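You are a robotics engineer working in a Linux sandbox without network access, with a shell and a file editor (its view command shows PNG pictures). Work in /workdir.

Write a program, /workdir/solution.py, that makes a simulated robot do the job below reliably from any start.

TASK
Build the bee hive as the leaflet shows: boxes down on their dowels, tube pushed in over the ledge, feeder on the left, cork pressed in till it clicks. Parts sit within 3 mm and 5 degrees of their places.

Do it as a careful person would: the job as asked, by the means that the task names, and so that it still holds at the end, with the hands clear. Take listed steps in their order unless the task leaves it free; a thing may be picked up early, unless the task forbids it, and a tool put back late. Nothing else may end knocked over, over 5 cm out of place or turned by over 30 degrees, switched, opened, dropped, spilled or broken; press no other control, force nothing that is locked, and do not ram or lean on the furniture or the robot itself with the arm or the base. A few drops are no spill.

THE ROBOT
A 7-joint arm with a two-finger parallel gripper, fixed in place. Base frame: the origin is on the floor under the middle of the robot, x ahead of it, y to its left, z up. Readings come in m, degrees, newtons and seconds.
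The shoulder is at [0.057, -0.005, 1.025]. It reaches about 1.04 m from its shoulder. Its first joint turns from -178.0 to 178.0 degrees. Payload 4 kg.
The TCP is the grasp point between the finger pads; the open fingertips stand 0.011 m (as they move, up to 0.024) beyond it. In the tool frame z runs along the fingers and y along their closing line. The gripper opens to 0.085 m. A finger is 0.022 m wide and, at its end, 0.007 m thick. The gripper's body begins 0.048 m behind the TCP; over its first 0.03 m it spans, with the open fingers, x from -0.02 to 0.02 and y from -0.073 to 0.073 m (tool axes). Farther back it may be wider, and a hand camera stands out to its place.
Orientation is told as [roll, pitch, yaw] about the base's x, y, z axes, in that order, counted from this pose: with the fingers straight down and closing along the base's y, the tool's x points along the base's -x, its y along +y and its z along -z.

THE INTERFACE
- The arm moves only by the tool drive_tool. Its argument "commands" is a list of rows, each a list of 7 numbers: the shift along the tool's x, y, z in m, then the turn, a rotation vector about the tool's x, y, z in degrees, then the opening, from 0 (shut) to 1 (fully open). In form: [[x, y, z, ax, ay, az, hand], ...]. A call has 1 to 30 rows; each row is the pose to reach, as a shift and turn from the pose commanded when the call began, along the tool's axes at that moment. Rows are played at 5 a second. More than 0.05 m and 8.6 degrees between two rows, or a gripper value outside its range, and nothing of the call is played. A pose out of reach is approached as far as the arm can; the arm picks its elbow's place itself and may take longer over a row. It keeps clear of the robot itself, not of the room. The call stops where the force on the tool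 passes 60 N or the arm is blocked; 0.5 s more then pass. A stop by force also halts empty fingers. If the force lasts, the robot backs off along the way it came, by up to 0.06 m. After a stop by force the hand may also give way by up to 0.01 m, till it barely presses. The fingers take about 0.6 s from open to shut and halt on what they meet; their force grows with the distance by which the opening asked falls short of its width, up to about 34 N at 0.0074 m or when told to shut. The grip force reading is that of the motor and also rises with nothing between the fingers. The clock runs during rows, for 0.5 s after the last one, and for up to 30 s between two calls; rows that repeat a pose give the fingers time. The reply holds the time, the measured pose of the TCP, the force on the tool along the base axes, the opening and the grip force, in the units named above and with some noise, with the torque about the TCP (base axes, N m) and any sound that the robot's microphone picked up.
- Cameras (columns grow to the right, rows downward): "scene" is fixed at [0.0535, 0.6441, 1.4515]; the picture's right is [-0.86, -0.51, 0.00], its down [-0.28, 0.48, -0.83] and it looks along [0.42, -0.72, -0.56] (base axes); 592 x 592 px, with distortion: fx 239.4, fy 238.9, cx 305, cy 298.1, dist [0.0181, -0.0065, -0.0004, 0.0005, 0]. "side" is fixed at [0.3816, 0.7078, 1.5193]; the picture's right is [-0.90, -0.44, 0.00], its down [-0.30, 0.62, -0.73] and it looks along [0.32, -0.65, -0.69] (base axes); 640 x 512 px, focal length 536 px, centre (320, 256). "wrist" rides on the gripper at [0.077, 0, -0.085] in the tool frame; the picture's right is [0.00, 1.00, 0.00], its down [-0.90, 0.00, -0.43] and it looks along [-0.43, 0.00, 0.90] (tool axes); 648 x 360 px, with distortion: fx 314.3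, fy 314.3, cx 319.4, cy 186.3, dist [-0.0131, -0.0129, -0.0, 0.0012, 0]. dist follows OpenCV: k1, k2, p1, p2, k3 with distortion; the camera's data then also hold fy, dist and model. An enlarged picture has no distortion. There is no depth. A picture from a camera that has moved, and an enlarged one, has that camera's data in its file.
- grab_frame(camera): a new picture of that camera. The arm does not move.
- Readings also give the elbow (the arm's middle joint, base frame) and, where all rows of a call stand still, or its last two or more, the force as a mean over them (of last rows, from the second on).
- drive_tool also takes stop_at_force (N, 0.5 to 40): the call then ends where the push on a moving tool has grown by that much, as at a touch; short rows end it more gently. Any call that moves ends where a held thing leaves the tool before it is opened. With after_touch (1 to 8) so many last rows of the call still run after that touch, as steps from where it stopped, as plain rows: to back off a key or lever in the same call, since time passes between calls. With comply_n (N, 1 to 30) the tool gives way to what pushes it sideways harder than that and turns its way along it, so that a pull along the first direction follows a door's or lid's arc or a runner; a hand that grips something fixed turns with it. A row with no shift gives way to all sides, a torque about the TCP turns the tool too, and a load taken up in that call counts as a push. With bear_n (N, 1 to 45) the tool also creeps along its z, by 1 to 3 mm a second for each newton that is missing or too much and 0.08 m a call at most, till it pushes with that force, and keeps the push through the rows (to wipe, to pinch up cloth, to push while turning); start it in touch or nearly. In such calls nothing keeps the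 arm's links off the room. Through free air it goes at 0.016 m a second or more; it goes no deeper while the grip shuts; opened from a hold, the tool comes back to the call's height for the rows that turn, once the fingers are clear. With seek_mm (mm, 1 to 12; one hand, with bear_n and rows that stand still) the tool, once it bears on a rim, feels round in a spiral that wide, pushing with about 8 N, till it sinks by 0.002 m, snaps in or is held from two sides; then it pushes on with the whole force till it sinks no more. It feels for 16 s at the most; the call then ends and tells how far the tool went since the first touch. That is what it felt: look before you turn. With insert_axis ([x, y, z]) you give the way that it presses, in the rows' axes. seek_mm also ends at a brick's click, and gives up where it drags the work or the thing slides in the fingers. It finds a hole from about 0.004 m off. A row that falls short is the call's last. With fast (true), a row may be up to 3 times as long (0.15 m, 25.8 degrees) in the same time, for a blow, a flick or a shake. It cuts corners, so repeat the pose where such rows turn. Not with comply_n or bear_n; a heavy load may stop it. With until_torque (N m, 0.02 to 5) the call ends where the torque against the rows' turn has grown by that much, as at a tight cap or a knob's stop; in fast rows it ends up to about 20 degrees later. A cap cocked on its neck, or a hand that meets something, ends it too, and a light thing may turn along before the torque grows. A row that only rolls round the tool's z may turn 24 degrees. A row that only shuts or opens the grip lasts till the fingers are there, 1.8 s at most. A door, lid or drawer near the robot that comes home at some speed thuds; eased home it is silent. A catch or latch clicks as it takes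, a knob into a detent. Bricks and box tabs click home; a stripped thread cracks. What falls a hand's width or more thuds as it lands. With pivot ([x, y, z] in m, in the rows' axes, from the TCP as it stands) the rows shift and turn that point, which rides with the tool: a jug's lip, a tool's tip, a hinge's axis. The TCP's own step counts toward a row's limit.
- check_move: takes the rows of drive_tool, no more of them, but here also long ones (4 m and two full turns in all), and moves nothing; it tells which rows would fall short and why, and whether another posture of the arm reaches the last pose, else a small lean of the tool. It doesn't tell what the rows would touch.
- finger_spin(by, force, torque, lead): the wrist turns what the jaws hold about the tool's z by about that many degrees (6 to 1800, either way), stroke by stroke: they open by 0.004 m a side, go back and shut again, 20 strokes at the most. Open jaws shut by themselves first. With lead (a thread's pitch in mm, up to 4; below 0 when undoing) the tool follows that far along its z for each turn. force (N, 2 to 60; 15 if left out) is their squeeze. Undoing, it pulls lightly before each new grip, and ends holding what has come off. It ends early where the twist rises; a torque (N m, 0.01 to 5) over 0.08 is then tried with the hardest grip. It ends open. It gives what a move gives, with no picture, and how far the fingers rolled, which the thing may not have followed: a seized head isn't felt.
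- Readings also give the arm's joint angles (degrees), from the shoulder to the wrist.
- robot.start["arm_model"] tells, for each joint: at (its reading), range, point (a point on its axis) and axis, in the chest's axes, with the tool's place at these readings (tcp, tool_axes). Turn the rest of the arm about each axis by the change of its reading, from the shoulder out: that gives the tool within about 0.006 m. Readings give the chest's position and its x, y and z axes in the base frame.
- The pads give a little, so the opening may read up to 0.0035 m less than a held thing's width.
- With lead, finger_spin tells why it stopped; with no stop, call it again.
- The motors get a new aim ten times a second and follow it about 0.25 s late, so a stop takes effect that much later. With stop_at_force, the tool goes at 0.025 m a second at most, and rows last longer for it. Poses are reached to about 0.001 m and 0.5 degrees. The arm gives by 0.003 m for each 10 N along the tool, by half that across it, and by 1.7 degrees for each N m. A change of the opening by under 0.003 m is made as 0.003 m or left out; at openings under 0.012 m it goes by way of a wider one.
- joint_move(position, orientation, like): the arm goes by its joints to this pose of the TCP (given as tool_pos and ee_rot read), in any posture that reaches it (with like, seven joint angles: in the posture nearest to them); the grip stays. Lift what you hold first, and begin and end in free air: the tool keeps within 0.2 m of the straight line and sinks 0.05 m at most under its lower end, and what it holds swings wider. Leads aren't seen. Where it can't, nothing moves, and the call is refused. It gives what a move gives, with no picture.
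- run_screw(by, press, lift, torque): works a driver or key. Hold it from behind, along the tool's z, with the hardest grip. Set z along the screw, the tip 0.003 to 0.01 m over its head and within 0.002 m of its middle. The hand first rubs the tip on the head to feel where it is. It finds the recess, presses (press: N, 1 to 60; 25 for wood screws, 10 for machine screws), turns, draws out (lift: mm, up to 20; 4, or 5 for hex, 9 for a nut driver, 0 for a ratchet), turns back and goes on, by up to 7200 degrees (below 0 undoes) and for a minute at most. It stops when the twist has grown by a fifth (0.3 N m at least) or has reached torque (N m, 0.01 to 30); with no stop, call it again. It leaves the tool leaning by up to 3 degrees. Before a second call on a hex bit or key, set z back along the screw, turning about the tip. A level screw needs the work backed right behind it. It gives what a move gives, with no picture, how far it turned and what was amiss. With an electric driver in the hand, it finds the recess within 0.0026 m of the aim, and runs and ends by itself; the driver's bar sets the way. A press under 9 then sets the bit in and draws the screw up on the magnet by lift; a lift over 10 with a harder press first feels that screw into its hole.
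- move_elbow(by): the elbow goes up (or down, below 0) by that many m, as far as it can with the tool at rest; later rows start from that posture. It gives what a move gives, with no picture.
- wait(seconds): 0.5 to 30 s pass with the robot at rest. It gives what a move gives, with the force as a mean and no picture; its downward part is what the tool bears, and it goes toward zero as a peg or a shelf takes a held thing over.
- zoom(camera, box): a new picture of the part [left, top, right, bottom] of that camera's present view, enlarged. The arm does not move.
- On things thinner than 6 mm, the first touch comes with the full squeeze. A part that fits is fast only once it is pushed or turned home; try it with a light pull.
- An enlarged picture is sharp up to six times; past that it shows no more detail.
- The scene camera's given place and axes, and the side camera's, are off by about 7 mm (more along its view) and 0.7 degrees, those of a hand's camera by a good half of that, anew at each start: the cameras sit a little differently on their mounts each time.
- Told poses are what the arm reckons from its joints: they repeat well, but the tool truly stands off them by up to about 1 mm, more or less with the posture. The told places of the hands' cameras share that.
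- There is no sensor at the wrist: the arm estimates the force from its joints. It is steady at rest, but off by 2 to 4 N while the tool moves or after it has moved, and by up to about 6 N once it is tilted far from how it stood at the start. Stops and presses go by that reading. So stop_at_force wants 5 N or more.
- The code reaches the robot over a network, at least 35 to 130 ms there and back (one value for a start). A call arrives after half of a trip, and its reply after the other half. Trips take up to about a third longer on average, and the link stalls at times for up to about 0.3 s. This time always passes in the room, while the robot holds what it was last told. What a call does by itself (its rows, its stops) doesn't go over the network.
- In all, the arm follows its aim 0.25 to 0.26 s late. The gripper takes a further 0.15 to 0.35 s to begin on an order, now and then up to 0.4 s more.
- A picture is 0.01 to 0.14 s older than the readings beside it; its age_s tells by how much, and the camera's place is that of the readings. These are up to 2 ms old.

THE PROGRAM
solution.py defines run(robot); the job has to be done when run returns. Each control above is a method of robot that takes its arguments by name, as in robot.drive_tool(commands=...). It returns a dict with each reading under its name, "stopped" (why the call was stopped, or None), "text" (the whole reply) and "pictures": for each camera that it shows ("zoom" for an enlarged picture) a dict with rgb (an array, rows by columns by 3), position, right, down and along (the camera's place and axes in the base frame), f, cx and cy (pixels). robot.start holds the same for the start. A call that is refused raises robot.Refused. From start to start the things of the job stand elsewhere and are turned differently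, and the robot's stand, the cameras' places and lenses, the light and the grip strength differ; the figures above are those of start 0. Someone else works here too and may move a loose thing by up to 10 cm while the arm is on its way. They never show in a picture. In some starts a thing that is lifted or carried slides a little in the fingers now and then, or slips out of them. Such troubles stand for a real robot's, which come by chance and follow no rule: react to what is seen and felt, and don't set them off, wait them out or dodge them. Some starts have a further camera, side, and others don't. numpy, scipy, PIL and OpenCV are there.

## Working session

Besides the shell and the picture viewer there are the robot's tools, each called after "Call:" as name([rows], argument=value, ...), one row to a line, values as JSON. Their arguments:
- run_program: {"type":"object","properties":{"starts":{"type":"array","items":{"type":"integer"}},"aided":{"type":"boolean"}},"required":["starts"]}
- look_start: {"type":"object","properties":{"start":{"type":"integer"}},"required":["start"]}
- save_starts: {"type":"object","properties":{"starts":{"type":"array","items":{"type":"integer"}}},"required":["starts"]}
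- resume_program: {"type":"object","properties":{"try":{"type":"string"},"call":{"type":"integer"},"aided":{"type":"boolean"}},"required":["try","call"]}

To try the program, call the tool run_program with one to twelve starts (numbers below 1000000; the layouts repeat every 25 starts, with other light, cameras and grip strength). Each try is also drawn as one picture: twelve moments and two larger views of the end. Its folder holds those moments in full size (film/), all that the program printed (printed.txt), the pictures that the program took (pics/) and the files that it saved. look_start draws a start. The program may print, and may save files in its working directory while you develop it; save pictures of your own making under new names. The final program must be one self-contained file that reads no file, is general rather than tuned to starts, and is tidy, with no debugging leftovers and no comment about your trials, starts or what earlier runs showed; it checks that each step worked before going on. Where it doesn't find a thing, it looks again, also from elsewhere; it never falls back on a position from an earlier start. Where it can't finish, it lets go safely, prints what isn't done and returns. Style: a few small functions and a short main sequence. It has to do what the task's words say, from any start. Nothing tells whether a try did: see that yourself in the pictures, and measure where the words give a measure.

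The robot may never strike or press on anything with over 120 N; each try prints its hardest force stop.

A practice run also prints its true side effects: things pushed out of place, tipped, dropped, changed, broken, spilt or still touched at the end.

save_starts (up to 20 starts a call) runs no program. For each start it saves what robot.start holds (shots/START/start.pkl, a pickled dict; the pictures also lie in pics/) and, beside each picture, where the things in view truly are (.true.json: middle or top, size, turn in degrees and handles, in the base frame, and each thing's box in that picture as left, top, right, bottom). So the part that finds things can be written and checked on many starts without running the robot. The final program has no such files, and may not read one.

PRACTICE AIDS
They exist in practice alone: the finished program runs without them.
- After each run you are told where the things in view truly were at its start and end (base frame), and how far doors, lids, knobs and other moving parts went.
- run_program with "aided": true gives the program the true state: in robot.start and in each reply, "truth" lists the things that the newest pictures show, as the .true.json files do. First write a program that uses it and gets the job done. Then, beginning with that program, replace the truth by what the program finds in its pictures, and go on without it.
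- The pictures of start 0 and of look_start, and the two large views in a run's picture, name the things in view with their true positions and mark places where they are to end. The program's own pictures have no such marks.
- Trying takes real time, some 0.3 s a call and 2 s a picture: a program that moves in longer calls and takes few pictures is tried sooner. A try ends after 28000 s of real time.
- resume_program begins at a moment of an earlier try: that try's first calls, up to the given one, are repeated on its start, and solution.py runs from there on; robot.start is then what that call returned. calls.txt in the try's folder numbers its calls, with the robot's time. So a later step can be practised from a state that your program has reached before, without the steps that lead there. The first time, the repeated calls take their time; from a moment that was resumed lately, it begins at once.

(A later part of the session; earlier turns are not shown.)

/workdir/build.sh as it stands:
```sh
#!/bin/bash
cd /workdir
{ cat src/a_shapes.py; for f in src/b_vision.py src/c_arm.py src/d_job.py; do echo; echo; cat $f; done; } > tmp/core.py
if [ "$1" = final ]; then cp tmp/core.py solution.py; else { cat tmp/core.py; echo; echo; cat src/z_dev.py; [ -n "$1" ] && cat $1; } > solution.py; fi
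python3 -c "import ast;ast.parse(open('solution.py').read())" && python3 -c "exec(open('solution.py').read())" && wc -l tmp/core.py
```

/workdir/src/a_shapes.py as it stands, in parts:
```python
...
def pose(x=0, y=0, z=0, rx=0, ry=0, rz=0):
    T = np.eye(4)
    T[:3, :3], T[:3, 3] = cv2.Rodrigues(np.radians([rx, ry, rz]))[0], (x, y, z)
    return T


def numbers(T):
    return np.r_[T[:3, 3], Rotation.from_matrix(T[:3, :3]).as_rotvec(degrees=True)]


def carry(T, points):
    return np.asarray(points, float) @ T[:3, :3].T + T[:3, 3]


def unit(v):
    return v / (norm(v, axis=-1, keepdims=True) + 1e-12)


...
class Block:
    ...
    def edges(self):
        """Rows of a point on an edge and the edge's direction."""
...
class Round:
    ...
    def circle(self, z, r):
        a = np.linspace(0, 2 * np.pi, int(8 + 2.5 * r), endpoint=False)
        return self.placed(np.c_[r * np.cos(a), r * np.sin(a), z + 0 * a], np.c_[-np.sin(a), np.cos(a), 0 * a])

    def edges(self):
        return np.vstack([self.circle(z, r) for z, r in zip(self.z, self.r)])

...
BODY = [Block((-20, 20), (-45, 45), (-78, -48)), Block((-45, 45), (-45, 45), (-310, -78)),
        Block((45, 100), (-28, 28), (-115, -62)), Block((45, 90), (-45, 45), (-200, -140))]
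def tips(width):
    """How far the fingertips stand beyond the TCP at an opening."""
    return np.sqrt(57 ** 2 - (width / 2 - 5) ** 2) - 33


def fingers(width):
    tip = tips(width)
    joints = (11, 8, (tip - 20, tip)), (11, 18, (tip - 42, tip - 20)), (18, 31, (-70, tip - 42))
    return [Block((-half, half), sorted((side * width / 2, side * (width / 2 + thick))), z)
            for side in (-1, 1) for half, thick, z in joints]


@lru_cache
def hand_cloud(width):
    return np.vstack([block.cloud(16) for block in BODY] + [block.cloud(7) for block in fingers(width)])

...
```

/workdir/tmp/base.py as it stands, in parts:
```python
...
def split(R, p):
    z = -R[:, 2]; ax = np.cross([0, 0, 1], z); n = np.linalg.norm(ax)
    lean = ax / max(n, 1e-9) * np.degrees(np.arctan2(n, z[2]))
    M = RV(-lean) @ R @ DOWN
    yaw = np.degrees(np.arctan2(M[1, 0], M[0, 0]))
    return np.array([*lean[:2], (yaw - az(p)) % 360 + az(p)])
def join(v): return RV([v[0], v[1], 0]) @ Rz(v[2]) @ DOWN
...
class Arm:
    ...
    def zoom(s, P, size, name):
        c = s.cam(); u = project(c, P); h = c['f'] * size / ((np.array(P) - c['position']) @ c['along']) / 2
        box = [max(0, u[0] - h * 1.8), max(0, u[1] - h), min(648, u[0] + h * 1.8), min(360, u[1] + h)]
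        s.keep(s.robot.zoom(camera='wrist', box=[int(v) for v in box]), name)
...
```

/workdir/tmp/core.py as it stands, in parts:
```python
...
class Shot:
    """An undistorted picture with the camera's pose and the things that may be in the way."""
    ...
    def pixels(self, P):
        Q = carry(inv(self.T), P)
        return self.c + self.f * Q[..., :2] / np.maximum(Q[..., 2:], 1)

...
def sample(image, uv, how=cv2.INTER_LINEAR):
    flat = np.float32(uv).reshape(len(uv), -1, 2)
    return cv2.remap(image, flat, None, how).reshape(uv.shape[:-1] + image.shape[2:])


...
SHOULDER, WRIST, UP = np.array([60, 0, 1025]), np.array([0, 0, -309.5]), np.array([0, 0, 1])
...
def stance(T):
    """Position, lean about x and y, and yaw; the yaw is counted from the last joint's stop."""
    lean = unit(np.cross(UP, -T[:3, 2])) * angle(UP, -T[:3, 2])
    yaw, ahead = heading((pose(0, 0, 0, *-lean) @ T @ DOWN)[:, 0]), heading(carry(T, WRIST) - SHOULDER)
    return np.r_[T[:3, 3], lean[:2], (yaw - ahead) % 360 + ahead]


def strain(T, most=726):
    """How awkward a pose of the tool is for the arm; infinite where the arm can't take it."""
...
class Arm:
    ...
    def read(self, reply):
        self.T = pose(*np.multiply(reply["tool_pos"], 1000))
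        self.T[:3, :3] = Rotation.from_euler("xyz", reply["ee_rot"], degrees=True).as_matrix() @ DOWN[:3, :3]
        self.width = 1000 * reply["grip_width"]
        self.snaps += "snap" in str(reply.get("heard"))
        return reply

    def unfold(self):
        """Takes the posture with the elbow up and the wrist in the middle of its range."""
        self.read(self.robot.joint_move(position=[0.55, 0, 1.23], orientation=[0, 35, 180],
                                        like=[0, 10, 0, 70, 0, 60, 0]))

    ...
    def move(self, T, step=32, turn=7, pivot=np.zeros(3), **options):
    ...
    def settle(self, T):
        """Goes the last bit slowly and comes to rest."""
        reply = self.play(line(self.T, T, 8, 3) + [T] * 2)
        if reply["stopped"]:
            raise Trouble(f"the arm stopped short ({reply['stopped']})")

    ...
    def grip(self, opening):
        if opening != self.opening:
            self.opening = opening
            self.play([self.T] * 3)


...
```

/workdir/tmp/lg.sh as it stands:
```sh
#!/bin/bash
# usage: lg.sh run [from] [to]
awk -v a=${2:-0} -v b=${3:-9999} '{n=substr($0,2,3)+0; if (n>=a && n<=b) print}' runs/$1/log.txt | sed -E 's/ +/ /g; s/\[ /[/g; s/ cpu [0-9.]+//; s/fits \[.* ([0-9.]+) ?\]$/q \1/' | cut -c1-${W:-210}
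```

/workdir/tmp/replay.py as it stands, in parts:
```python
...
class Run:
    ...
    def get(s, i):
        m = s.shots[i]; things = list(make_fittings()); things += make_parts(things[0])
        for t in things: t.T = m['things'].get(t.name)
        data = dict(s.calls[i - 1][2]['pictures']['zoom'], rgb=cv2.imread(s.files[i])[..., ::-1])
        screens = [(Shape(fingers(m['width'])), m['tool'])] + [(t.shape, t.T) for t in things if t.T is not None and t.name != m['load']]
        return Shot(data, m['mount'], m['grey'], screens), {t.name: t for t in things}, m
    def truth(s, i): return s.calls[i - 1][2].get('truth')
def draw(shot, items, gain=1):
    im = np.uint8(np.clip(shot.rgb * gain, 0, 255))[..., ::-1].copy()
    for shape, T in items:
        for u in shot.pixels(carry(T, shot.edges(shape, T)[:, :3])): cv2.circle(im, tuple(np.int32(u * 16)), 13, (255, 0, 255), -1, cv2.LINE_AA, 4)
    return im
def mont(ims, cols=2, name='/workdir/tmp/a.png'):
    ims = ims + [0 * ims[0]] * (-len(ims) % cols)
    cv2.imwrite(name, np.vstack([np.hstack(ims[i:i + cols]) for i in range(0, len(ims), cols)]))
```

```bash
cd /workdir; cat > tmp/stack.py <<'E'
exec(open('tmp/replay.py').read())
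for d in sys.argv[1:]:
    r=Run(d); last={}; n=0
    for c in r.calls:
        for t in c[2].get('truth') or []:
            k=t['name'].split()[0]
            if k=='yellow': k+='%d'%(t['centre'][2]>0.91)
            if k.startswith('yellow') and t['centre'][2]<0.85: continue
            last[k]=t
    fl=pickle.load(open('tmp/floors.pkl','rb'))[int(d.split('start')[1])%25]
    m=r.shots[max(r.shots)]; F=m['things']['floor board']
    print(d[5:], 'floor est err',(F[:2,3]-fl[:2]).round(1), 'mount',numbers(m['mount']).round(1), '\n    ', ' '.join('%s %s'%(k,(np.array(last[k]['centre'][:2])*1000-fl[:2]).round(1)) for k in ('blue','green','yellow0','yellow1','red','cork','syrup','bamboo') if k in last))
E
python3 tmp/stack.py runs/017_*; python3 -c "
import json
for t in json.load(open('/workdir/shots/0/pics/000_scene.true.json'))['things']: print({k:v for k,v in t.items() if k not in ('box',)})" | cut -c1-200
```

```text
017_start1 floor est err [-4.6 -8.7] mount [ 2.1  0.8 -0.5 -0.1 -0.1  0.1] 
     blue [-4. -9.] green [-4. -8.] yellow0 [-4. -8.] yellow1 [-4. -7.] red [-4. -7.] cork [ -4. -43.] syrup [-117.  421.] bamboo [-75.  -9.]
017_start20 floor est err [-0.3  2.1] mount [ 2.5  0.   4.8 -0.1  0.3  0.4] 
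     blue [0. 2.] green [0. 2.] yellow0 [0. 3.] yellow1 [-1.  3.] red [-1.  3.] cork [ -2. -33.] syrup [-1. 39.] bamboo [-70.   2.]
017_start3 floor est err [-12.5   4. ] mount [ 3.6  2.4 -1.9  0.2 -0.4  0.1] 
     blue [-12.   3.] green [-12.   3.] yellow0 [-12.   4.] yellow1 [-12.   4.] red [-12.   4.] cork [-12. -32.] syrup [-12.  40.] bamboo [-83.   3.]
017_start4 floor est err [11.5  8.1] mount [-0.6 -5.1 -1.5 -0.6 -0.4  0.1] 
     blue [12.  8.] green [12.  9.] yellow0 [12.  9.] yellow1 [12. 10.] red [12. 10.] cork [ 12. -26.] syrup [13. 46.] bamboo [-60.   9.]
017_start6 floor est err [-1.3 15.8] mount [-1.3 -0.3 -2.5 -0.1 -0.4  0.1] 
     blue [-1. 15.] green [-1. 15.] yellow0 [-1. 16.] yellow1 [-1. 16.] red [-1. 17.] cork [ -1. -19.] syrup [-1. 53.] bamboo [-71.  14.]
017_start7 floor est err [  6.9 -10.8] mount [ 3.2 -4.  -3.5  0.1 -0.   0.2] 
     blue [  8. -10.] green [  7. -10.] yellow0 [ 7. -9.] yellow1 [ 6. -9.] red [ 7. -9.] cork [  6. -45.] syrup [ 7. 26.] bamboo [-63. -11.]
017_start8 floor est err [-7.7  1.6] mount [-0.   0.1  3.  -0.5  0.1  0.4] 
     blue [-8.  2.] green [-8.  2.] yellow0 [-8.  2.] yellow1 [-8.  3.] red [-8.  3.] cork [ -8. -33.] syrup [-8. 38.] bamboo [-79.   1.]
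017_start9 floor est err [-9.8 -3.7] mount [-0.1 -1.3 -5.3 -0.1 -0.   0.4] 
     blue [-10.  -4.] green [-10.  -4.] yellow0 [-10.  -4.] yellow1 [-11.  -4.] red [-11.  -5.] cork [-11. -41.] syrup [-11.  32.] bamboo [-81.  -4.]
{'name': 'blue nest box', 'centre': [0.596, 0.2, 0.77], 'size': [0.14, 0.14, 0.061], 'yaw': 6.0, 'tilt': 0, 'foot_top_z': [0.74, 0.801]}
{'name': 'green brood box', 'centre': [0.793, 0.2, 0.77], 'size': [0.14, 0.14, 0.061], 'yaw': 106.0, 'tilt': 0, 'foot_top_z': [0.74, 0.801]}
{'name': 'yellow honey box', 'centre': [0.616, -0.23, 0.763], 'size': [0.14, 0.14, 0.046], 'yaw': 23.0, 'tilt': 0, 'foot_top_z': [0.74, 0.786]}
{'name': 'yellow honey box', 'centre': [0.908, -0.071, 0.763], 'size': [0.14, 0.14, 0.046], 'yaw': -13.0, 'tilt': 0, 'foot_top_z': [0.74, 0.786]}
{'name': 'red hive lid', 'centre': [0.601, -0.442, 0.759], 'size': [0.148, 0.148, 0.038], 'yaw': -73.0, 'tilt': 0, 'foot_top_z': [0.74, 0.778]}
{'name': 'syrup feeder', 'centre': [0.754, 0.426, 0.77], 'size': [0.036, 0.036, 0.06], 'yaw': -166.0, 'tilt': 0, 'foot_top_z': [0.74, 0.8]}
{'name': 'bamboo entrance tube', 'centre': [0.535, 0.337, 0.75], 'size': [0.022, 0.052, 0.022], 'yaw': -60.0, 'tilt': 15, 'foot_top_z': [0.737, 0.764]}
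{'name': 'cork', 'centre': [0.617, 0.361, 0.755], 'size': [0.025, 0.025, 0.03], 'yaw': -57.0, 'tilt': 0, 'foot_top_z': [0.74, 0.77]}
```

```bash
cd /workdir; for s in 1 4 6; do W=230 tmp/lg.sh 017_start$s 0 330 | grep -v -e recognise -e check_neigh | grep -e "calibrate" -e "check_hold" -e "locate" -e "'stop_at_force': 8" -e plan | awk '/locate cork/{exit} 1' | awk '/plan/{sub(/.* place/,"place"); pl=$0} /check_hold/{sub(/.*off goal/,"held off"); prev=$0} /stop_at_force/{sub(/.*pos/,"pos"); sub(/ w .*/,""); print pl; print "   ",prev; print "   ", $0; nx=1; next} nx&&/locate/{sub(/ at .*off goal/," off"); print "   ",$0; nx=0}' | cut -c1-150; echo; done | head -80
```

```text
place 0.5 [659. 41. 819. 0. -0. 90.] fits []
    held off [0.09 0.45 16.01 -0.18 0.1 0.37] w 20.0 err [-0.45 -0.19 0.06] yawerr 0.1 tilt 1 q 0.95
    pos [0.6599, 0.04, 0.819] F [-2.4, -0.9, 1.4] M [0.27, -0.19, -0.02]
    [69 157] locate nest box off [-0.4 0.45 -0.54 -0.11 -0.1 -0. ] err [-1.04 0.78 0.51] yawerr -0.3 tilt 0 q 0.91
place 5.8 [659. 36. 872. 24. -0. 270.] fits []
    held off [0.21 -0.34 16.36 0.07 -0.12 0.14] w 20.0 err [-0.45 -0.11 -0.59] yawerr -0.1 tilt 1 q 0.9
    pos [0.6604, 0.0341, 0.8715] F [-2.0, -0.9, -2.4] M [0.32, -0.24, 0.02]
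    [136 266] locate brood box off [0.63 0.13 -0.26 -0. -0.28 -0.02] err [-1.11 0.39 0.79] yawerr -0.3 tilt 0 q 0.92
place 6.0 [659. 45. 907. -24. 0. 90.] fits []
    held off [0.13 -0.2 15.47 -0.16 -0.03 0.16] w 20.0 err [-0.47 0.13 0.02] yawerr -0.1 tilt 1 q 0.9
    pos [0.6599, 0.0452, 0.9137] F [-0.6, 0.8, 4.2] M [0.26, -0.01, 0.15]
    [162 312] locate lower honey box off [-0.17 0.43 -0.45 -0.16 0.05 0.1 ] err [-0.74 0.76 0.1 ] yawerr -0.2 tilt 0 q 0.89
place 0.5 [659. 41. 939. 0. -0. 90.] fits []
    held off [-0.15 0.32 15.7 -0.13 0.09 -0.36] w 20.0 err [0.29 -0.36 0.25] yawerr -0.6 tilt 1 q 0.81
    pos [0.6595, 0.0412, 0.9388] F [-3.1, 0.4, 1.2] M [-0.05, -0.45, 0.06]
    [188 361] locate upper honey box off [-0.39 0.39 -0.75 -0.12 0.03 -0.34] err [-0.97 0.71 -0.2 ] yawerr -0.6 tilt 0 q 0.9
place 0.6 [718. 40. 988. -0. -8. 180.] fits []
    held off [0.41 0.3 16.05 -0.06 0.02 -0. ] w 15.9 err [-0.18 0.59 0.6 ] yawerr -0.3 tilt 0 q 0.87
    pos [0.718, 0.0398, 0.9879] F [-1.6, 1.0, -2.7] M [-0.07, -0.4, 0.07]
    [215 418] locate lid off [0.3 0.04 -0.87 0.08 0.23 -0.05] err [-0.22 0.28 -0.32] yawerr -0.3 tilt 0 q 0.88

place 0.0 [670. 150. 820. 0. 0. 180.] fits []
    held off [0.12 0.17 15.59 -0.04 0.25 0.15] w 19.9 err [-0.26 -0.7 1.31] yawerr 0.0 tilt 0 q 0.83
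    pos [0.6702, 0.1506, 0.8208] F [0.5, -0.9, -1.8] M [0.12, 0.1, 0.18]
    [65 149] locate nest box off [0.34 0.4 0.05 0.24 0.08 -0.04] err [-1.13 0.38 1.76] yawerr -0.1 tilt 0 q 0.93
place 0.3 [609. 90. 870. -0. 0. 270.] fits []
    held off [-0.26 0.38 16.23 0.19 0.23 179.88] w 19.9 err [-0.71 -0.43 0.94] yawerr 179.8 tilt 1 q 0.86
    pos [0.6097, 0.0907, 0.8705] F [-0.9, -0.3, -0.4] M [0.09, 0.02, 0.14]
    [128 255] locate brood box off [-0.19 0.51 0.22 0.18 -0.2 179.7 ] err [-0.64 -0.45 1.93] yawerr 179.6 tilt 0 q 0.92
place 9.8 [729. 84. 907. 32. -0. 270.] fits []
    held off [-0.05 -0.51 16.34 0.01 0.03 0.19] w 19.9 err [-0.55 -0.41 1.56] yawerr -179.9 tilt 1 q 0.91
    pos [0.7294, 0.0829, 0.9081] F [1.1, 0.5, 1.7] M [-0.06, 0.35, 0.09]
    [173 345] locate lower honey box off [-0.44 0.88 -0.34 -0.08 0.15 -0.1 ] err [-0.89 0.02 0.88] yawerr 179.8 tilt 0 q 0.93
place 0.0 [670. 150. 940. 0. 0. 180.] fits []
    held off [-1.23 -0.28 17.08 -0.24 5.68 0.29] w 20.4 err [-0.46 -0.07 1.19] yawerr 0.2 tilt 5 q 0.9
    pos [0.6669, 0.1502, 0.9552] F [-0.8, -0.3, 0.5] M [0.12, 0.15, 0.09]
place 0.0 [670. 150. 940. 0. 0. 180.] fits []
    held off [-1.62 -0.16 16.15 -0.21 6.12 0.2 ] w 20.4 err [-0.68 0.03 0.24] yawerr -0.9 tilt 5 q 0.89
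    pos [0.6613, 0.1483, 0.9551] F [1.6, -0.9, 1.8] M [-0.02, 0.65, 0.05]
place 0.0 [670. 150. 940. 0. 0. 180.] fits []
    held off [1.77 1.26 18.48 -0.19 2.68 0.14] w 19.9 err [-1.66 -0.56 0.67] yawerr 0.0 tilt 2 q 0.81
    pos [0.6578, 0.153, 0.9485] F [2.5, -2.8, 2.1] M [-0.06, 0.55, 0.32]
place 0.0 [670. 150. 940. 0. 0. 180.] fits []
    held off [-2.15 1.4 7.71 2.73 -0.7 0.18] w 19.9 err [-0.94 -0.58 0.9 ] yawerr -1.0 tilt 3 q 0.81
    pos [0.6548, 0.15, 0.9351] F [2.7, -3.1, 0.6] M [0.35, 0.45, 0.4]
    [284 545] locate upper honey box off [-0.36 -0.31 -0.43 -0.18 0.16 0.35] err [-0.8 -0.13 0.79] yawerr 0.2 tilt 0 q 0.94
place 0.0 [669. 90. 988. 0. 0. 180.] fits []
    held off [0.32 -0.02 15.99 -0.06 -0.02 0.07] w 16.1 err [-0.2 0.11 1.2 ] yawerr -0.0 tilt 0 q 0.86
    pos [0.6699, 0.0907, 0.9872] F [0.3, -1.5, -1.4] M [0.51, 0.19, 0.16]
    [311 604] locate lid off [0.02 0.83 -0.6 0.04 0.2 0.06] err [-0.42 -0.07 0.62] yawerr -0.1 tilt 0 q 0.88

place 0.0 [570. -19. 819. 0. 0. 180.] fits []
    held off [0.27 -0.18 16.13 -0.27 -0.07 -0.21] w 20.1 err [-0.06 1.72 0.22] yawerr -0.3 tilt 1 q 0.89
    pos [0.5699, -0.0205, 0.82] F [0.5, 0.4, -1.4] M [-0.02, 0.2, -0.01]
    [66 144] locate nest box off [0.33 -0.38 -0.42 -0.35 -0.15 0.01] err [-0.04 1.56 0.68] yawerr -0.1 tilt 0 q 0.95
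place 0.0 [570. -19. 869. 0. 0. 180.] fits []
    held off [-0.17 -0.57 15.71 -0.62 0.12 -179.84] w 20.1 err [-0.25 1.15 -0.2 ] yawerr -180.0 tilt 1 q 0.83
    pos [0.5699, -0.0207, 0.8737] F [-0.4, -0.5, -1.0] M [0.05, 0.07, -0.04]
    [134 262] locate brood box off [0.36 -0.9 -0.03 0.97 -0.71 -179.94] err [-0.26 1.1 1.07] yawerr 179.9 tilt 0 q 0.92
place 0.0 [570. 101. 904. 0. 0. 180.] fits []
    held off [0.12 -0.46 16.53 0.08 -0.27 -0.08] w 20.1 err [-0.28 1.27 1.13] yawerr -0.2 tilt 1 q 0.78
    pos [0.5713, 0.0995, 0.9041] F [0.4, -0.2, -1.5] M [0.01, 0.14, -0.12]
    [167 323] locate lower honey box off [0.12 -0.51 -0.28 -0.1 0. -0.23] err [-0.17 0.28 0.32] yawerr -0.4 tilt 0 q 0.95
place 0.0 [570. 101. 939. 0. 0. 180.] fits []
    held off [-0.09 -0.31 15.96 -0.01 0.4 -0.23] w 20.1 err [-0.22 0.45 -0.44] yawerr 179.6 tilt 1 q 0.75
    pos [0.5705, 0.0993, 0.9438] F [-0.4, -0.1, 1.7] M [-0.16, 0.04, -0.23]
    [193 372] locate upper honey box off [-0.07 -0.71 -0.5 -0.1 0.01 -0.28] err [-0.35 1.09 0.09] yawerr 179.6 tilt 0 q 0.93
place 0.0 [570. 41. 987. 0. 0. 180.] fits []
    held off [0.16 0.18 15.89 0.14 -0.15 -0.02] w 16.1 err [-0.18 0.89 0.49] yawerr -0.2 tilt 0 q 0.84
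    pos [0.5693, 0.04, 0.9863] F [0.2, 0.1, -2.3] M [0.01, 0.22, -0.06]
    [222 435] locate lid off [-0.01 0.21 -0.5 -0.17 0.15 -0.19] err [-0.25 1.02 0.1 ] yawerr -0.3 tilt 0 q 0.95
```

```bash
cd /workdir; W=200 tmp/lg.sh 017_start4 229 290 | grep -v -e recognise -e check_neigh | cut -c1-175 | head -50
```

```text
[234 467] pick width 19.9 fits [0.87]
[238 472] check_hold change [1.01 0.42 -0.18 -0.9 0.18 0.2 ] off goal [1.04 -1.14 32.44 -1.2 0.02 -0.49] w 19.9 err [-0.46 -0.55 1.65] yawerr -0.6 tilt 0 q 0.82
[240 475] check_hold change [-0.12 -0.16 0.06 -0.99 -0.89 -0.06] off goal [-1.61 -0.44 20.09 -1.69 0.91 -0.11] w 19.9 err [-0.76 -0.66 1.29] yawerr -0.2 tilt 1 q 0.81
[242 478] check_hold change [-0.18 -0.27 -0.13 -0.86 -2.05 0.06] off goal [-1.7 -0.55 19.36 -1.25 2.36 -0.21] w 20.4 err [-0.27 0.06 1.55] yawerr -0.4 tilt 2 q 0.86
[244 481] check_hold change [-0.18 0.3 -0.03 0.44 -6.39 0.06] off goal [-1.35 -0.78 17.05 0.05 6.25 0.45] w 20.4 err [-0.36 -0.69 1.13] yawerr 0.3 tilt 6 q 0.91
[246 484] check_hold change [0.3 -0.46 -0.74 -0.27 -5.54 -0.16] off goal [-1.23 -0.28 17.08 -0.24 5.68 0.29] w 20.4 err [-0.46 -0.07 1.19] yawerr 0.2 tilt 5 q 0.9
[248 489] drive_tool {'stop_at_force': 8} pos [0.6669, 0.1502, 0.9552] F [-0.8, -0.3, 0.5] M [0.12, 0.15, 0.09] w 0.0204 STOP stopped in row 10: touch as the tool got
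[250 490] check_hold change [-0.75 0.37 0.5 0.24 -5.7 0.36] off goal [-2.11 -0.37 17.06 -0.34 5.8 -0.18] w 20.4 err [-1.3 -0.13 1.16] yawerr -0.3 tilt 5 q 0.91
[252 493] check_hold change [0.66 -0.04 0.46 -0.29 -2.55 -0.11] off goal [-1.5 -0.96 19.2 -0.71 2.94 -0.01] w 20.4 err [-0.83 -0.57 1.39] yawerr -0.1 tilt 2 q 0.9
[254 496] check_hold change [0.26 0.27 1.46 -0.2 -6.53 0.31] off goal [-0.76 -0.9 16.13 -0.11 6.17 -0.09] w 20.4 err [-0.8 -0.76 0.22] yawerr -0.2 tilt 6 q 0.92
[256 499] check_hold change [0.4 -0.21 0.18 0.17 -6.25 0.17] off goal [-1.62 -0.16 16.15 -0.21 6.12 0.2 ] w 20.4 err [-0.68 0.03 0.24] yawerr -0.9 tilt 5 q 0.89
[258 504] drive_tool {'stop_at_force': 8} pos [0.6613, 0.1483, 0.9551] F [1.6, -0.9, 1.8] M [-0.02, 0.65, 0.05] w 0.0199 STOP stopped in row 9: touch as the tool got
[260 505] check_hold change [0.68 0.03 -0.39 0.69 -7.02 0.39] off goal [-0.57 -0.44 16.29 0.34 6.95 0.29] w 19.9 err [-1.3 -0.47 1.34] yawerr 0.2 tilt 6 q 0.91
[262 508] check_hold change [0.29 -0.01 0.42 0.29 -3.59 0.01] off goal [1.88 1.13 17.72 -0.25 3.74 0.47] w 19.9 err [-1.13 -0.66 0.88] yawerr -0.7 tilt 3 q 0.89
[264 511] check_hold change [0.77 -0.09 0.57 0.32 -5.94 0.31] off goal [2.31 0.98 15.92 0.38 5.97 0.41] w 19.9 err [-0.8 -0.07 1.01] yawerr -0.7 tilt 5 q 0.83
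[266 514] check_hold change [0.35 -0.14 0.02 0.01 -2.7 -0.04] off goal [1.77 1.26 18.48 -0.19 2.68 0.14] w 19.9 err [-1.66 -0.56 0.67] yawerr 0.0 tilt 2 q 0.81
[268 520] drive_tool {'stop_at_force': 8} pos [0.6578, 0.153, 0.9485] F [2.5, -2.8, 2.1] M [-0.06, 0.55, 0.32] w 0.0204 STOP stopped in row 13: touch as the tool got
[270 521] check_hold change [-0.61 0.45 -0.02 -0.17 -0.93 -0.33] off goal [-0.97 1.85 19.31 -1.34 1.1 0.43] w 20.4 err [-1.04 -0.5 0.52] yawerr -0.7 tilt 1 q 0.82
[272 524] check_hold change [-0.11 -0.36 -0.16 -0.2 0.1 -0.59] off goal [-2.39 0.65 20.58 -1.15 -0.11 0.04] w 20.4 err [-0.94 0.22 0.79] yawerr -0.1 tilt 1 q 0.82
[274 526] check_hold change [-0.7 0.23 0.52 -0.23 -0.93 0.38] off goal [-4.23 -3.77 11.49 0.61 0.88 -1.01] w 20.4 err [-1.4 -0.91 0.71] yawerr -0.1 tilt 1 q 0.83
[276 529] check_hold change [0.07 -0.05 0.14 0.46 0.31 0.74] off goal [-2.15 1.4 7.71 2.73 -0.7 0.18] w 19.9 err [-0.94 -0.58 0.9 ] yawerr -1.0 tilt 3 q 0.81
[278 537] drive_tool {'stop_at_force': 8} pos [0.6548, 0.15, 0.9351] F [2.7, -3.1, 0.6] M [0.35, 0.45, 0.4] w 0.0199 STOP stopped in row 22: touch as the tool got
[284 545] locate upper honey box at [669.13 89.8 905.79 -0.18 0.16 0.24] off goal [-0.36 -0.31 -0.43 -0.18 0.16 0.35] err [-0.8 -0.13 0.79] yawerr 0.2 tilt 0 q 0.94
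[287 551] locate lid at [641.44 -319.67 741.12 -0.01 0.04 -69.27] off goal [-27.25 -409.84 -200.1 -0.01 0.04 -69.16] err [-0.55 0.32 1.12] yawerr -0.3 tilt 0 q 0.89
[288 551] plan lid final True grasp 0 w16 pick 0.0 [641. -320. 788. 0. 0. 111.] place 0.0 [669. 90. 988. 0. 0. 180.] fits []
```

```bash
cd /workdir; python3 - <<'E'
exec(open('tmp/replay.py').read())
r=Run('runs/017_start4')
for i in range(236,280):
    n,kw,rep=r.calls[i-1]
    if n!='zoom': print(i,len(kw.get('commands',[])),rep.get('tool_pos'),rep.get('ee_rot'),rep.get('wrist_force'),rep.get('ft_torque'),rep['grip_width'],rep['gripper_force'],rep['joint angles'])
ims=[cv2.imread('runs/017_start4/v%03d_check_hold.jpg'%i) for i in (240,246,260,274)]
mont(ims)
E
```

```text
236 7 [0.6697, 0.1501, 0.972] [0.1, 0.2, -179.6] [1.0, 0.3, -1.3] [0.24, 0.13, 0.11] 0.0199 40.8 [15.5, 48.1, 4.7, 46.3, -3.3, 85.6, -11.7]
237 3 [0.6702, 0.1499, 0.971] [0.3, -0.2, 179.6] [1.0, -0.3, -1.4] [0.22, 0.3, 0.14] 0.0199 41.0 [15.5, 48.6, 4.9, 45.5, -3.5, 86.3, -12.5]
239 4 [0.6676, 0.1505, 0.9582] [-0.2, -0.2, 179.9] [1.3, -0.7, 2.6] [-0.22, 0.51, 0.25] 0.0199 40.8 [15.4, 48.3, 4.5, 48.4, -3.7, 83.6, -12.0]
241 3 [0.6682, 0.1497, 0.9578] [-1.5, 0.4, 179.8] [0.6, -1.2, 3.7] [-0.36, 0.73, 0.24] 0.0204 40.8 [14.6, 47.5, 4.0, 50.1, -4.4, 81.7, -11.5]
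243 3 [0.669, 0.1491, 0.9568] [-2.4, 2.9, -179.8] [0.2, -0.1, 6.3] [-0.61, 0.7, 0.14] 0.0204 40.7 [14.3, 45.3, 3.7, 54.8, -4.6, 76.7, -10.6]
245 5 [0.6676, 0.1493, 0.9556] [-2.4, 9.0, 179.7] [-0.3, -1.1, 4.7] [-0.57, 0.59, 0.23] 0.0204 40.9 [15.7, 40.4, 4.3, 65.2, -3.5, 65.2, -11.5]
247 4 [0.6668, 0.1498, 0.9556] [-2.3, 14.5, 179.3] [0.5, -0.4, 8.2] [-0.89, 0.85, 0.14] 0.0204 40.9 [17.4, 36.6, 5.2, 73.5, -2.2, 55.4, -13.0]
248 30 [0.6669, 0.1502, 0.9552] [-1.6, 14.6, 179.4] [-0.8, -0.3, 0.5] [0.12, 0.15, 0.09] 0.0204 41.1 [18.1, 36.7, 5.7, 73.3, -1.6, 55.6, -13.6]
249 3 [0.6667, 0.1497, 0.9559] [-2.0, 14.6, 179.4] [0.2, 0.3, 2.1] [-0.06, 0.26, 0.07] 0.0204 40.3 [17.7, 36.6, 5.5, 73.5, -1.9, 55.4, -13.2]
251 4 [0.6642, 0.1492, 0.9576] [-2.0, 20.0, 179.5] [0.1, -0.1, 6.6] [-0.6, 0.63, 0.04] 0.0204 40.6 [19.3, 33.2, 6.4, 81.0, -0.5, 46.1, -14.5]
253 4 [0.6648, 0.1491, 0.9561] [-2.8, 23.3, 179.2] [1.4, -0.3, 7.5] [-0.56, 0.86, 0.05] 0.0204 40.4 [19.7, 31.6, 6.7, 85.5, -0.3, 39.8, -14.8]
255 5 [0.662, 0.1497, 0.9554] [-2.6, 29.6, 179.4] [-0.9, -1.5, 7.3] [-0.61, 0.54, -0.02] 0.0204 40.0 [23.1, 29.0, 9.5, 93.6, 2.0, 28.6, -17.5]
257 5 [0.6609, 0.1493, 0.9554] [-3.2, 35.7, 178.8] [0.2, -2.0, 8.4] [-0.51, 0.5, -0.04] 0.0204 40.9 [27.3, 27.4, 13.7, 100.8, 3.7, 17.3, -20.4]
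258 30 [0.6613, 0.1483, 0.9551] [-2.4, 36.1, 179.3] [1.6, -0.9, 1.8] [-0.02, 0.65, 0.05] 0.0199 41.0 [28.5, 27.5, 15.0, 101.1, 4.2, 16.9, -20.8]
259 3 [0.6619, 0.1493, 0.9547] [-2.5, 35.8, 179.2] [1.9, -1.7, 1.9] [-0.26, 0.73, 0.1] 0.0199 40.6 [28.4, 27.8, 14.9, 100.5, 4.1, 17.6, -20.8]
261 5 [0.6613, 0.1512, 0.9547] [-1.6, 42.6, 179.7] [2.1, -1.3, 2.2] [-0.15, 0.52, 0.14] 0.0199 40.4 [37.5, 28.0, 24.6, 107.5, 5.9, 5.6, -25.1]
263 4 [0.6612, 0.1507, 0.9529] [-2.0, 46.3, 179.2] [1.9, -2.4, 4.2] [-0.22, 0.6, 0.27] 0.0199 40.3 [41.7, 28.9, 29.5, 111.3, 5.0, -1.7, -26.0]
265 5 [0.6586, 0.1512, 0.9535] [-1.3, 52.3, 179.4] [3.5, -2.0, 6.0] [-0.28, 0.59, 0.48] 0.0199 41.3 [49.4, 31.5, 37.8, 116.8, 1.1, -12.5, -25.7]
267 3 [0.6573, 0.1516, 0.9535] [0.1, 54.8, -179.6] [1.9, 0.1, 10.6] [-0.94, 0.85, 0.18] 0.0204 40.8 [52.5, 33.1, 40.8, 118.8, -1.6, -16.8, -24.8]
268 30 [0.6578, 0.153, 0.9485] [3.5, 53.9, -177.0] [2.5, -2.8, 2.1] [-0.06, 0.55, 0.32] 0.0204 41.0 [54.6, 34.5, 42.7, 117.7, -3.0, -14.5, -23.5]
269 3 [0.655, 0.1527, 0.9531] [0.0, 54.8, -179.3] [2.7, -0.5, 6.8] [-0.51, 0.74, 0.27] 0.0204 40.7 [52.3, 32.8, 40.3, 119.3, -1.8, -17.2, -24.1]
271 3 [0.6536, 0.1511, 0.9543] [-1.4, 55.9, 179.0] [2.4, 0.3, 12.9] [-0.96, 1.0, 0.13] 0.0204 41.0 [52.7, 33.0, 40.7, 120.3, -3.0, -19.3, -24.3]
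273 3 [0.6532, 0.1462, 0.948] [-4.2, 55.8, 176.0] [0.3, -4.4, 8.8] [-0.71, 0.78, 0.23] 0.0204 41.1 [50.4, 33.2, 38.7, 121.2, -2.3, -21.1, -25.8]
275 3 [0.6531, 0.15, 0.9461] [-6.6, 57.0, 175.2] [1.3, -3.0, -2.8] [0.5, 0.24, 0.2] 0.0199 40.4 [48.6, 33.4, 36.8, 122.5, -1.1, -25.2, -26.7]
277 3 [0.6544, 0.1498, 0.9519] [-2.2, 56.5, 178.8] [1.2, -3.0, -2.6] [0.55, 0.36, 0.12] 0.0199 41.0 [51.2, 33.2, 39.4, 121.2, -2.3, -21.7, -24.6]
278 30 [0.6548, 0.15, 0.9351] [-0.7, 56.1, 180.0] [2.7, -3.1, 0.6] [0.35, 0.45, 0.4] 0.0199 40.6 [50.8, 35.6, 38.8, 121.3, -2.9, -23.1, -24.8]
279 3 [0.6548, 0.1499, 0.9354] [-1.5, 56.4, 179.3] [2.8, -4.1, 0.6] [0.42, 0.37, 0.41] 0.0316 0.6 [50.5, 35.6, 38.5, 121.6, -2.8, -23.9, -25.1]
```

View /workdir/tmp/a.png

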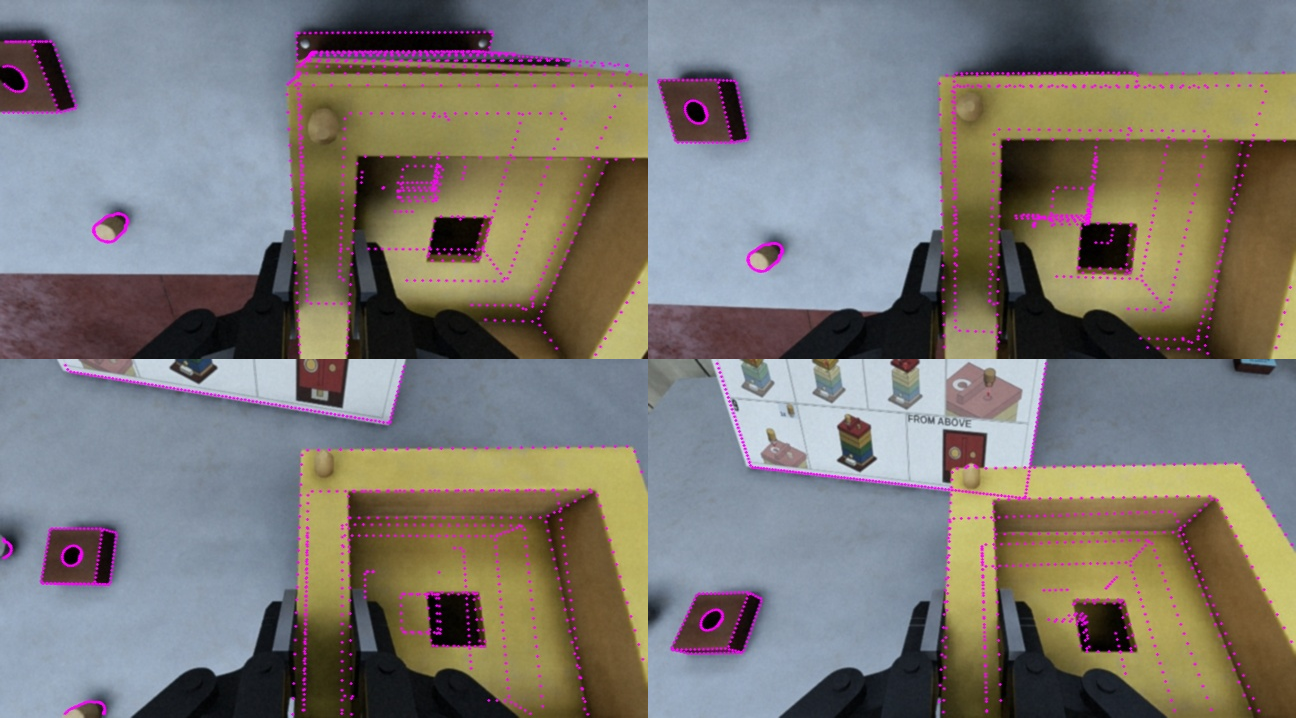

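```bash
cd /workdir; ls runs/017_start4/film; python3 - <<'E'
exec(open('tmp/replay.py').read())
r=Run('runs/017_start4')
ims=[draw(r.get(i)[0],[]) for i in (173,238,240,284)]
mont(ims)
for i in (173,238,240,246,284):
    print(i,[(t['name'][:6],t['centre'],t['tilt'],t['yaw'],t['foot_top_z']) for t in r.truth(i) if t['name'][:3] in('yel','gre')])
E
```

```text
00_0s.png
01_29s.png
02_67s.png
03_96s.png
04_122s.png
05_160s.png
06_229s.png
07_287s.png
08_361s.png
09_452s.png
10_628s.png
11_731s.png
173 [('green ', [0.67, 0.091, 0.85], 0, -90.0, [0.82, 0.881]), ('yellow', [0.612, -0.104, 0.763], 0, -83.0, [0.74, 0.786]), ('yellow', [0.67, 0.091, 0.893], 0, 90.0, [0.87, 0.916])]
238 [('green ', [0.67, 0.091, 0.85], 0, -90.0, [0.82, 0.881]), ('yellow', [0.671, 0.09, 0.96], 0, -90.0, [0.936, 0.984]), ('yellow', [0.669, 0.095, 0.899], 5, 88.0, [0.87, 0.927])]
240 [('green ', [0.67, 0.091, 0.85], 0, -90.0, [0.82, 0.881]), ('yellow', [0.669, 0.091, 0.948], 1, -90.0, [0.923, 0.973]), ('yellow', [0.669, 0.095, 0.899], 5, 88.0, [0.87, 0.928])]
246 [('green ', [0.67, 0.091, 0.85], 0, -90.0, [0.82, 0.881]), ('yellow', [0.671, 0.09, 0.945], 5, -90.0, [0.915, 0.975]), ('yellow', [0.67, 0.094, 0.899], 4, 88.0, [0.87, 0.927])]
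284 [('green ', [0.67, 0.09, 0.85], 0, -90.0, [0.82, 0.881]), ('yellow', [0.67, 0.09, 0.928], 0, -90.0, [0.905, 0.951]), ('yellow', [0.67, 0.09, 0.893], 0, 90.0, [0.87, 0.916])]
```

```bash
cd /workdir; cat > tmp/exp.py <<'E'
def run(robot):
    arm = Arm(robot); arm.unfold()
    cam = robot.start['pictures']['side']; eye = np.array(cam['position']) * 1000
    out = []
    for which in (0, 1):
        p = np.array([560, 130, 930.]); v = unit(eye - (p + [0, 0, 80]))
        z = unit(-UP + v * v[2])
        if which == 0: x = -v; y = np.cross(z, x)
        else: y = -v if np.cross(-v, z)[0] > 0 else v; x = np.cross(y, z)
        T = np.eye(4); T[:3, :4] = np.c_[x, y, z, p]
        print(stance(T), strain(T))
        if strain(T) == np.inf: T = T @ pose(rz=180)
        arm.move(T); arm.settle(T)
        for w in (85, 31, 0) if which == 0 else (31,):
            arm.grip(w); arm.settle(T)
            c = carry(T, [0, 0, -70 if which == 0 else -150]) - eye
            u = np.array([c @ cam['right'], c @ cam['down']]) / (c @ cam['along']) * cam['f'] + [cam['cx'], cam['cy']]
            s = 100 if which == 0 else 190
            d = robot.zoom(camera='side', box=[int(max(u[0] - s * 1.25, 0)), int(max(u[1] - s, 0)), int(min(u[0] + s * 1.25, 640)), int(min(u[1] + s, 512))])['pictures']['zoom']
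            out.append((arm.T, arm.width, d))
    _pickle.dump(out, open('hand.pkl', 'wb'))
E
./build.sh tmp/exp.py; python3 - <<'E'
import json,collections
c=collections.Counter()
for k in range(25):
    for t in json.load(open(f'/workdir/shots/{k}/pics/000_scene.true.json'))['things']: c[t['name']]+=1
print(c)
E
```

```text
1004 tmp/core.py
Counter({'yellow honey box': 50, 'blue nest box': 25, 'green brood box': 25, 'red hive lid': 25, 'syrup feeder': 25, 'bamboo entrance tube': 25, 'cork': 25, 'feeder block': 3})
```

Call:
run_program(starts=[0], aided=true)

```text
start 0: the program ran to its end; ended at 28 s after 16 calls; force stops 0; side effects: none; picture: runs/018_start0/film.png
truly, at the start (base frame, m): blue nest box middle [0.596, 0.2, 0.77], turned 6.0 degrees; green brood box middle [0.793, 0.2, 0.77], turned 106.0 degrees; yellow honey box middle [0.616, -0.23, 0.763], turned 23.0 degrees; yellow honey box middle [0.908, -0.071, 0.763], turned -13.0 degrees; red hive lid middle [0.601, -0.442, 0.759], turned -73.0 degrees; syrup feeder middle [0.754, 0.426, 0.77], turned -166.0 degrees; bamboo entrance tube middle [0.535, 0.337, 0.75], turned -60.0 degrees; cork middle [0.617, 0.361, 0.755], turned -57.0 degrees
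truly, at the end (base frame, m): blue nest box middle [0.596, 0.2, 0.77], turned 6.0 degrees; green brood box middle [0.793, 0.2, 0.77], turned 106.0 degrees; yellow honey box middle [0.616, -0.23, 0.763], turned 23.0 degrees; yellow honey box middle [0.908, -0.071, 0.763], turned -13.0 degrees; red hive lid middle [0.601, -0.442, 0.759], turned -73.0 degrees; syrup feeder middle [0.754, 0.426, 0.77], turned -166.0 degrees; bamboo entrance tube middle [0.535, 0.337, 0.75], turned -60.0 degrees; cork middle [0.617, 0.361, 0.755], turned -57.0 degrees; feeder block middle [0.72, 0.33, 0.751], turned -90.0 degrees
[560.   130.   930.    38.32  11.83 107.16] 7.2174996692864894
[560.   130.   930.    38.32  11.83 197.16] 7.149395070944698
```

```bash
cd /workdir; python3 - <<'E'
import re
s=open('src/a_shapes.py').read()
old=s[s.index("def fingers(width):"):s.index("@lru_cache")]
new='''def fingers(width):
    """Pads and links; the knuckles stand out wide even when the pads are together."""
    tip, pad, knuckle = tips(width), width / 2, 64 + width / 8
    links = ((11, pad + 8, (tip - 20, tip)), (11, pad + 18, (tip - 42, tip - 20)), (18, pad + 31, (-70, tip - 42)),
             (14, (pad + 31 + knuckle) / 2, (-70, -34)), (14, knuckle, (-96, -48)))
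    return [Block((-half, half), sorted((side * pad, side * outer)), z)
            for side in (-1, 1) for half, outer, z in links]


'''
open('src/a_shapes.py','w').write(s.replace(old,new))
E
./build.sh; cat > tmp/handshow.py <<'E'
exec(open('tmp/replay.py').read())
out=pickle.load(open('runs/018_start0/hand.pkl','rb')); ims=[]
for T,w,d in out:
    s=Shot(d,pose(),np.ones(3)*128,[])
    im=np.uint8(np.clip(255*(np.float32(d['rgb'])/255)**0.55,0,255))[...,::-1].copy()
    shift=pose(*eval(sys.argv[1]))
    for b in BODY+fingers(w):
        for u in s.pixels(carry(shift@T,b.edges()[:,:3])): cv2.circle(im,tuple(np.int32(u*16)),12,(255,0,255),-1,cv2.LINE_AA,4)
    ims.append(cv2.resize(im,(640,512)))
mont(ims)
E
python3 tmp/handshow.py "[0,0,0]"
```

```text
1006 tmp/core.py
```

View /workdir/tmp/a.png

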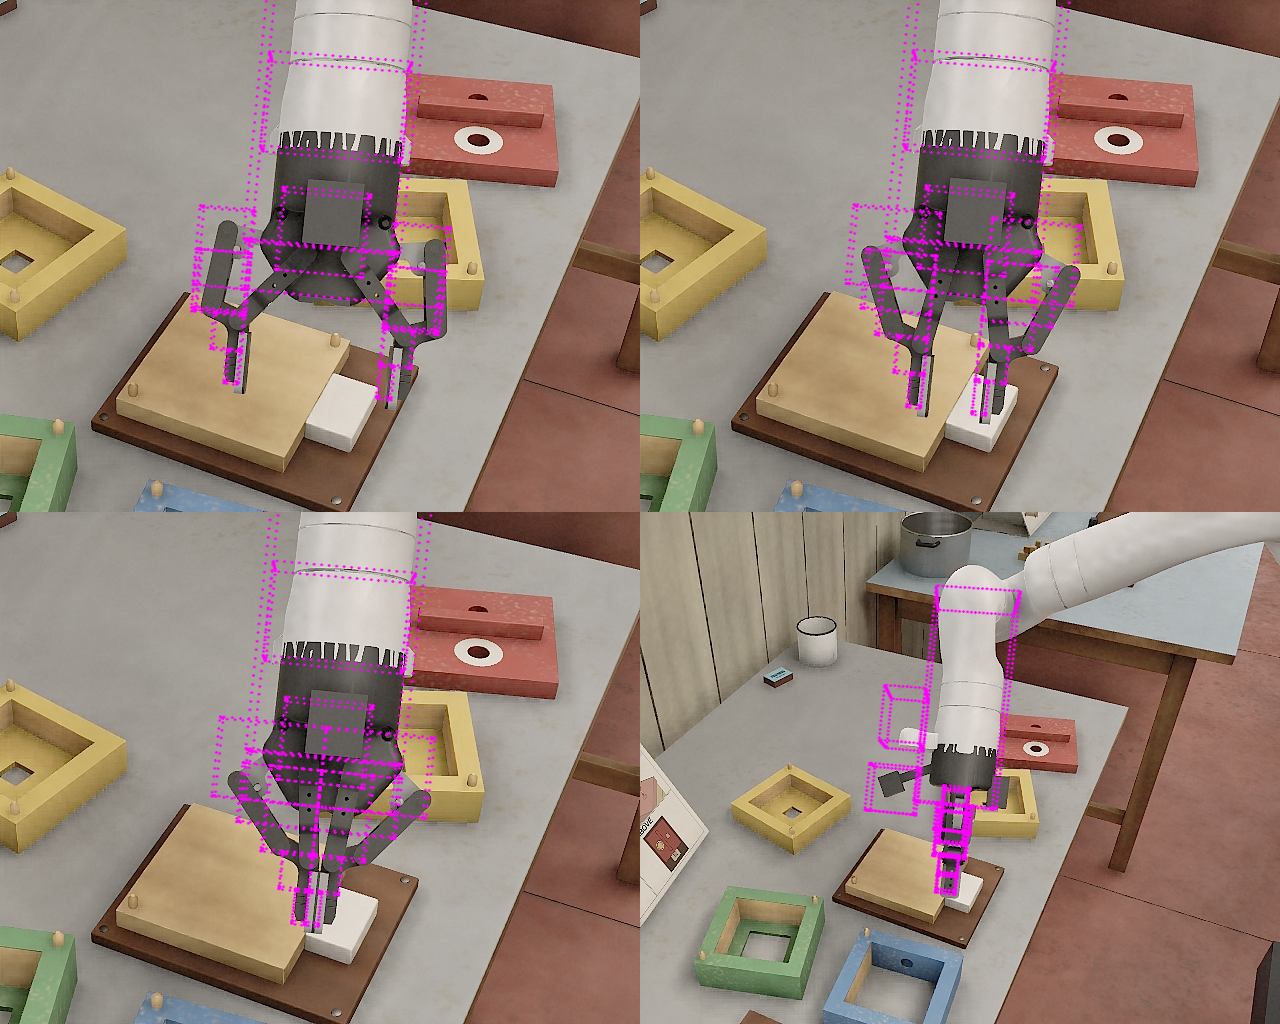

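```bash
cd /workdir; python3 - <<'E'
exec(open('tmp/replay.py').read())
out=pickle.load(open('runs/018_start0/hand.pkl','rb')); ims=[]
for T,w,d in out[:3]:
    s=Shot(d,pose(),np.ones(3)*128,[])
    im=np.uint8(np.clip(255*(np.float32(d['rgb'])/255)**0.55,0,255))[...,::-1].copy()
    shift=pose(*(np.array(d['right'])*4.2+np.array(d['down'])*4.5))
    # rectify onto the tool's yz plane, 4 px per mm
    ys,zs=np.arange(-85,85,.25),np.arange(-115,35,.25)
    P=np.stack([0*ys[None]+0*zs[:,None],ys[None]+0*zs[:,None],zs[:,None]+0*ys[None]],-1)
    R=sample(im,s.pixels(carry(shift@T,P)))
    for b in BODY[:2]+fingers(w):
        cv2.rectangle(R,(int((b.low[1]+85)*4),int((b.low[2]+115)*4)),(int((b.high[1]+85)*4),int((b.high[2]+115)*4)),(255,0,255),1)
    ims.append(R); print(w)
mont(ims,3)
E
```

```text
85.1
31.7
0.0
```

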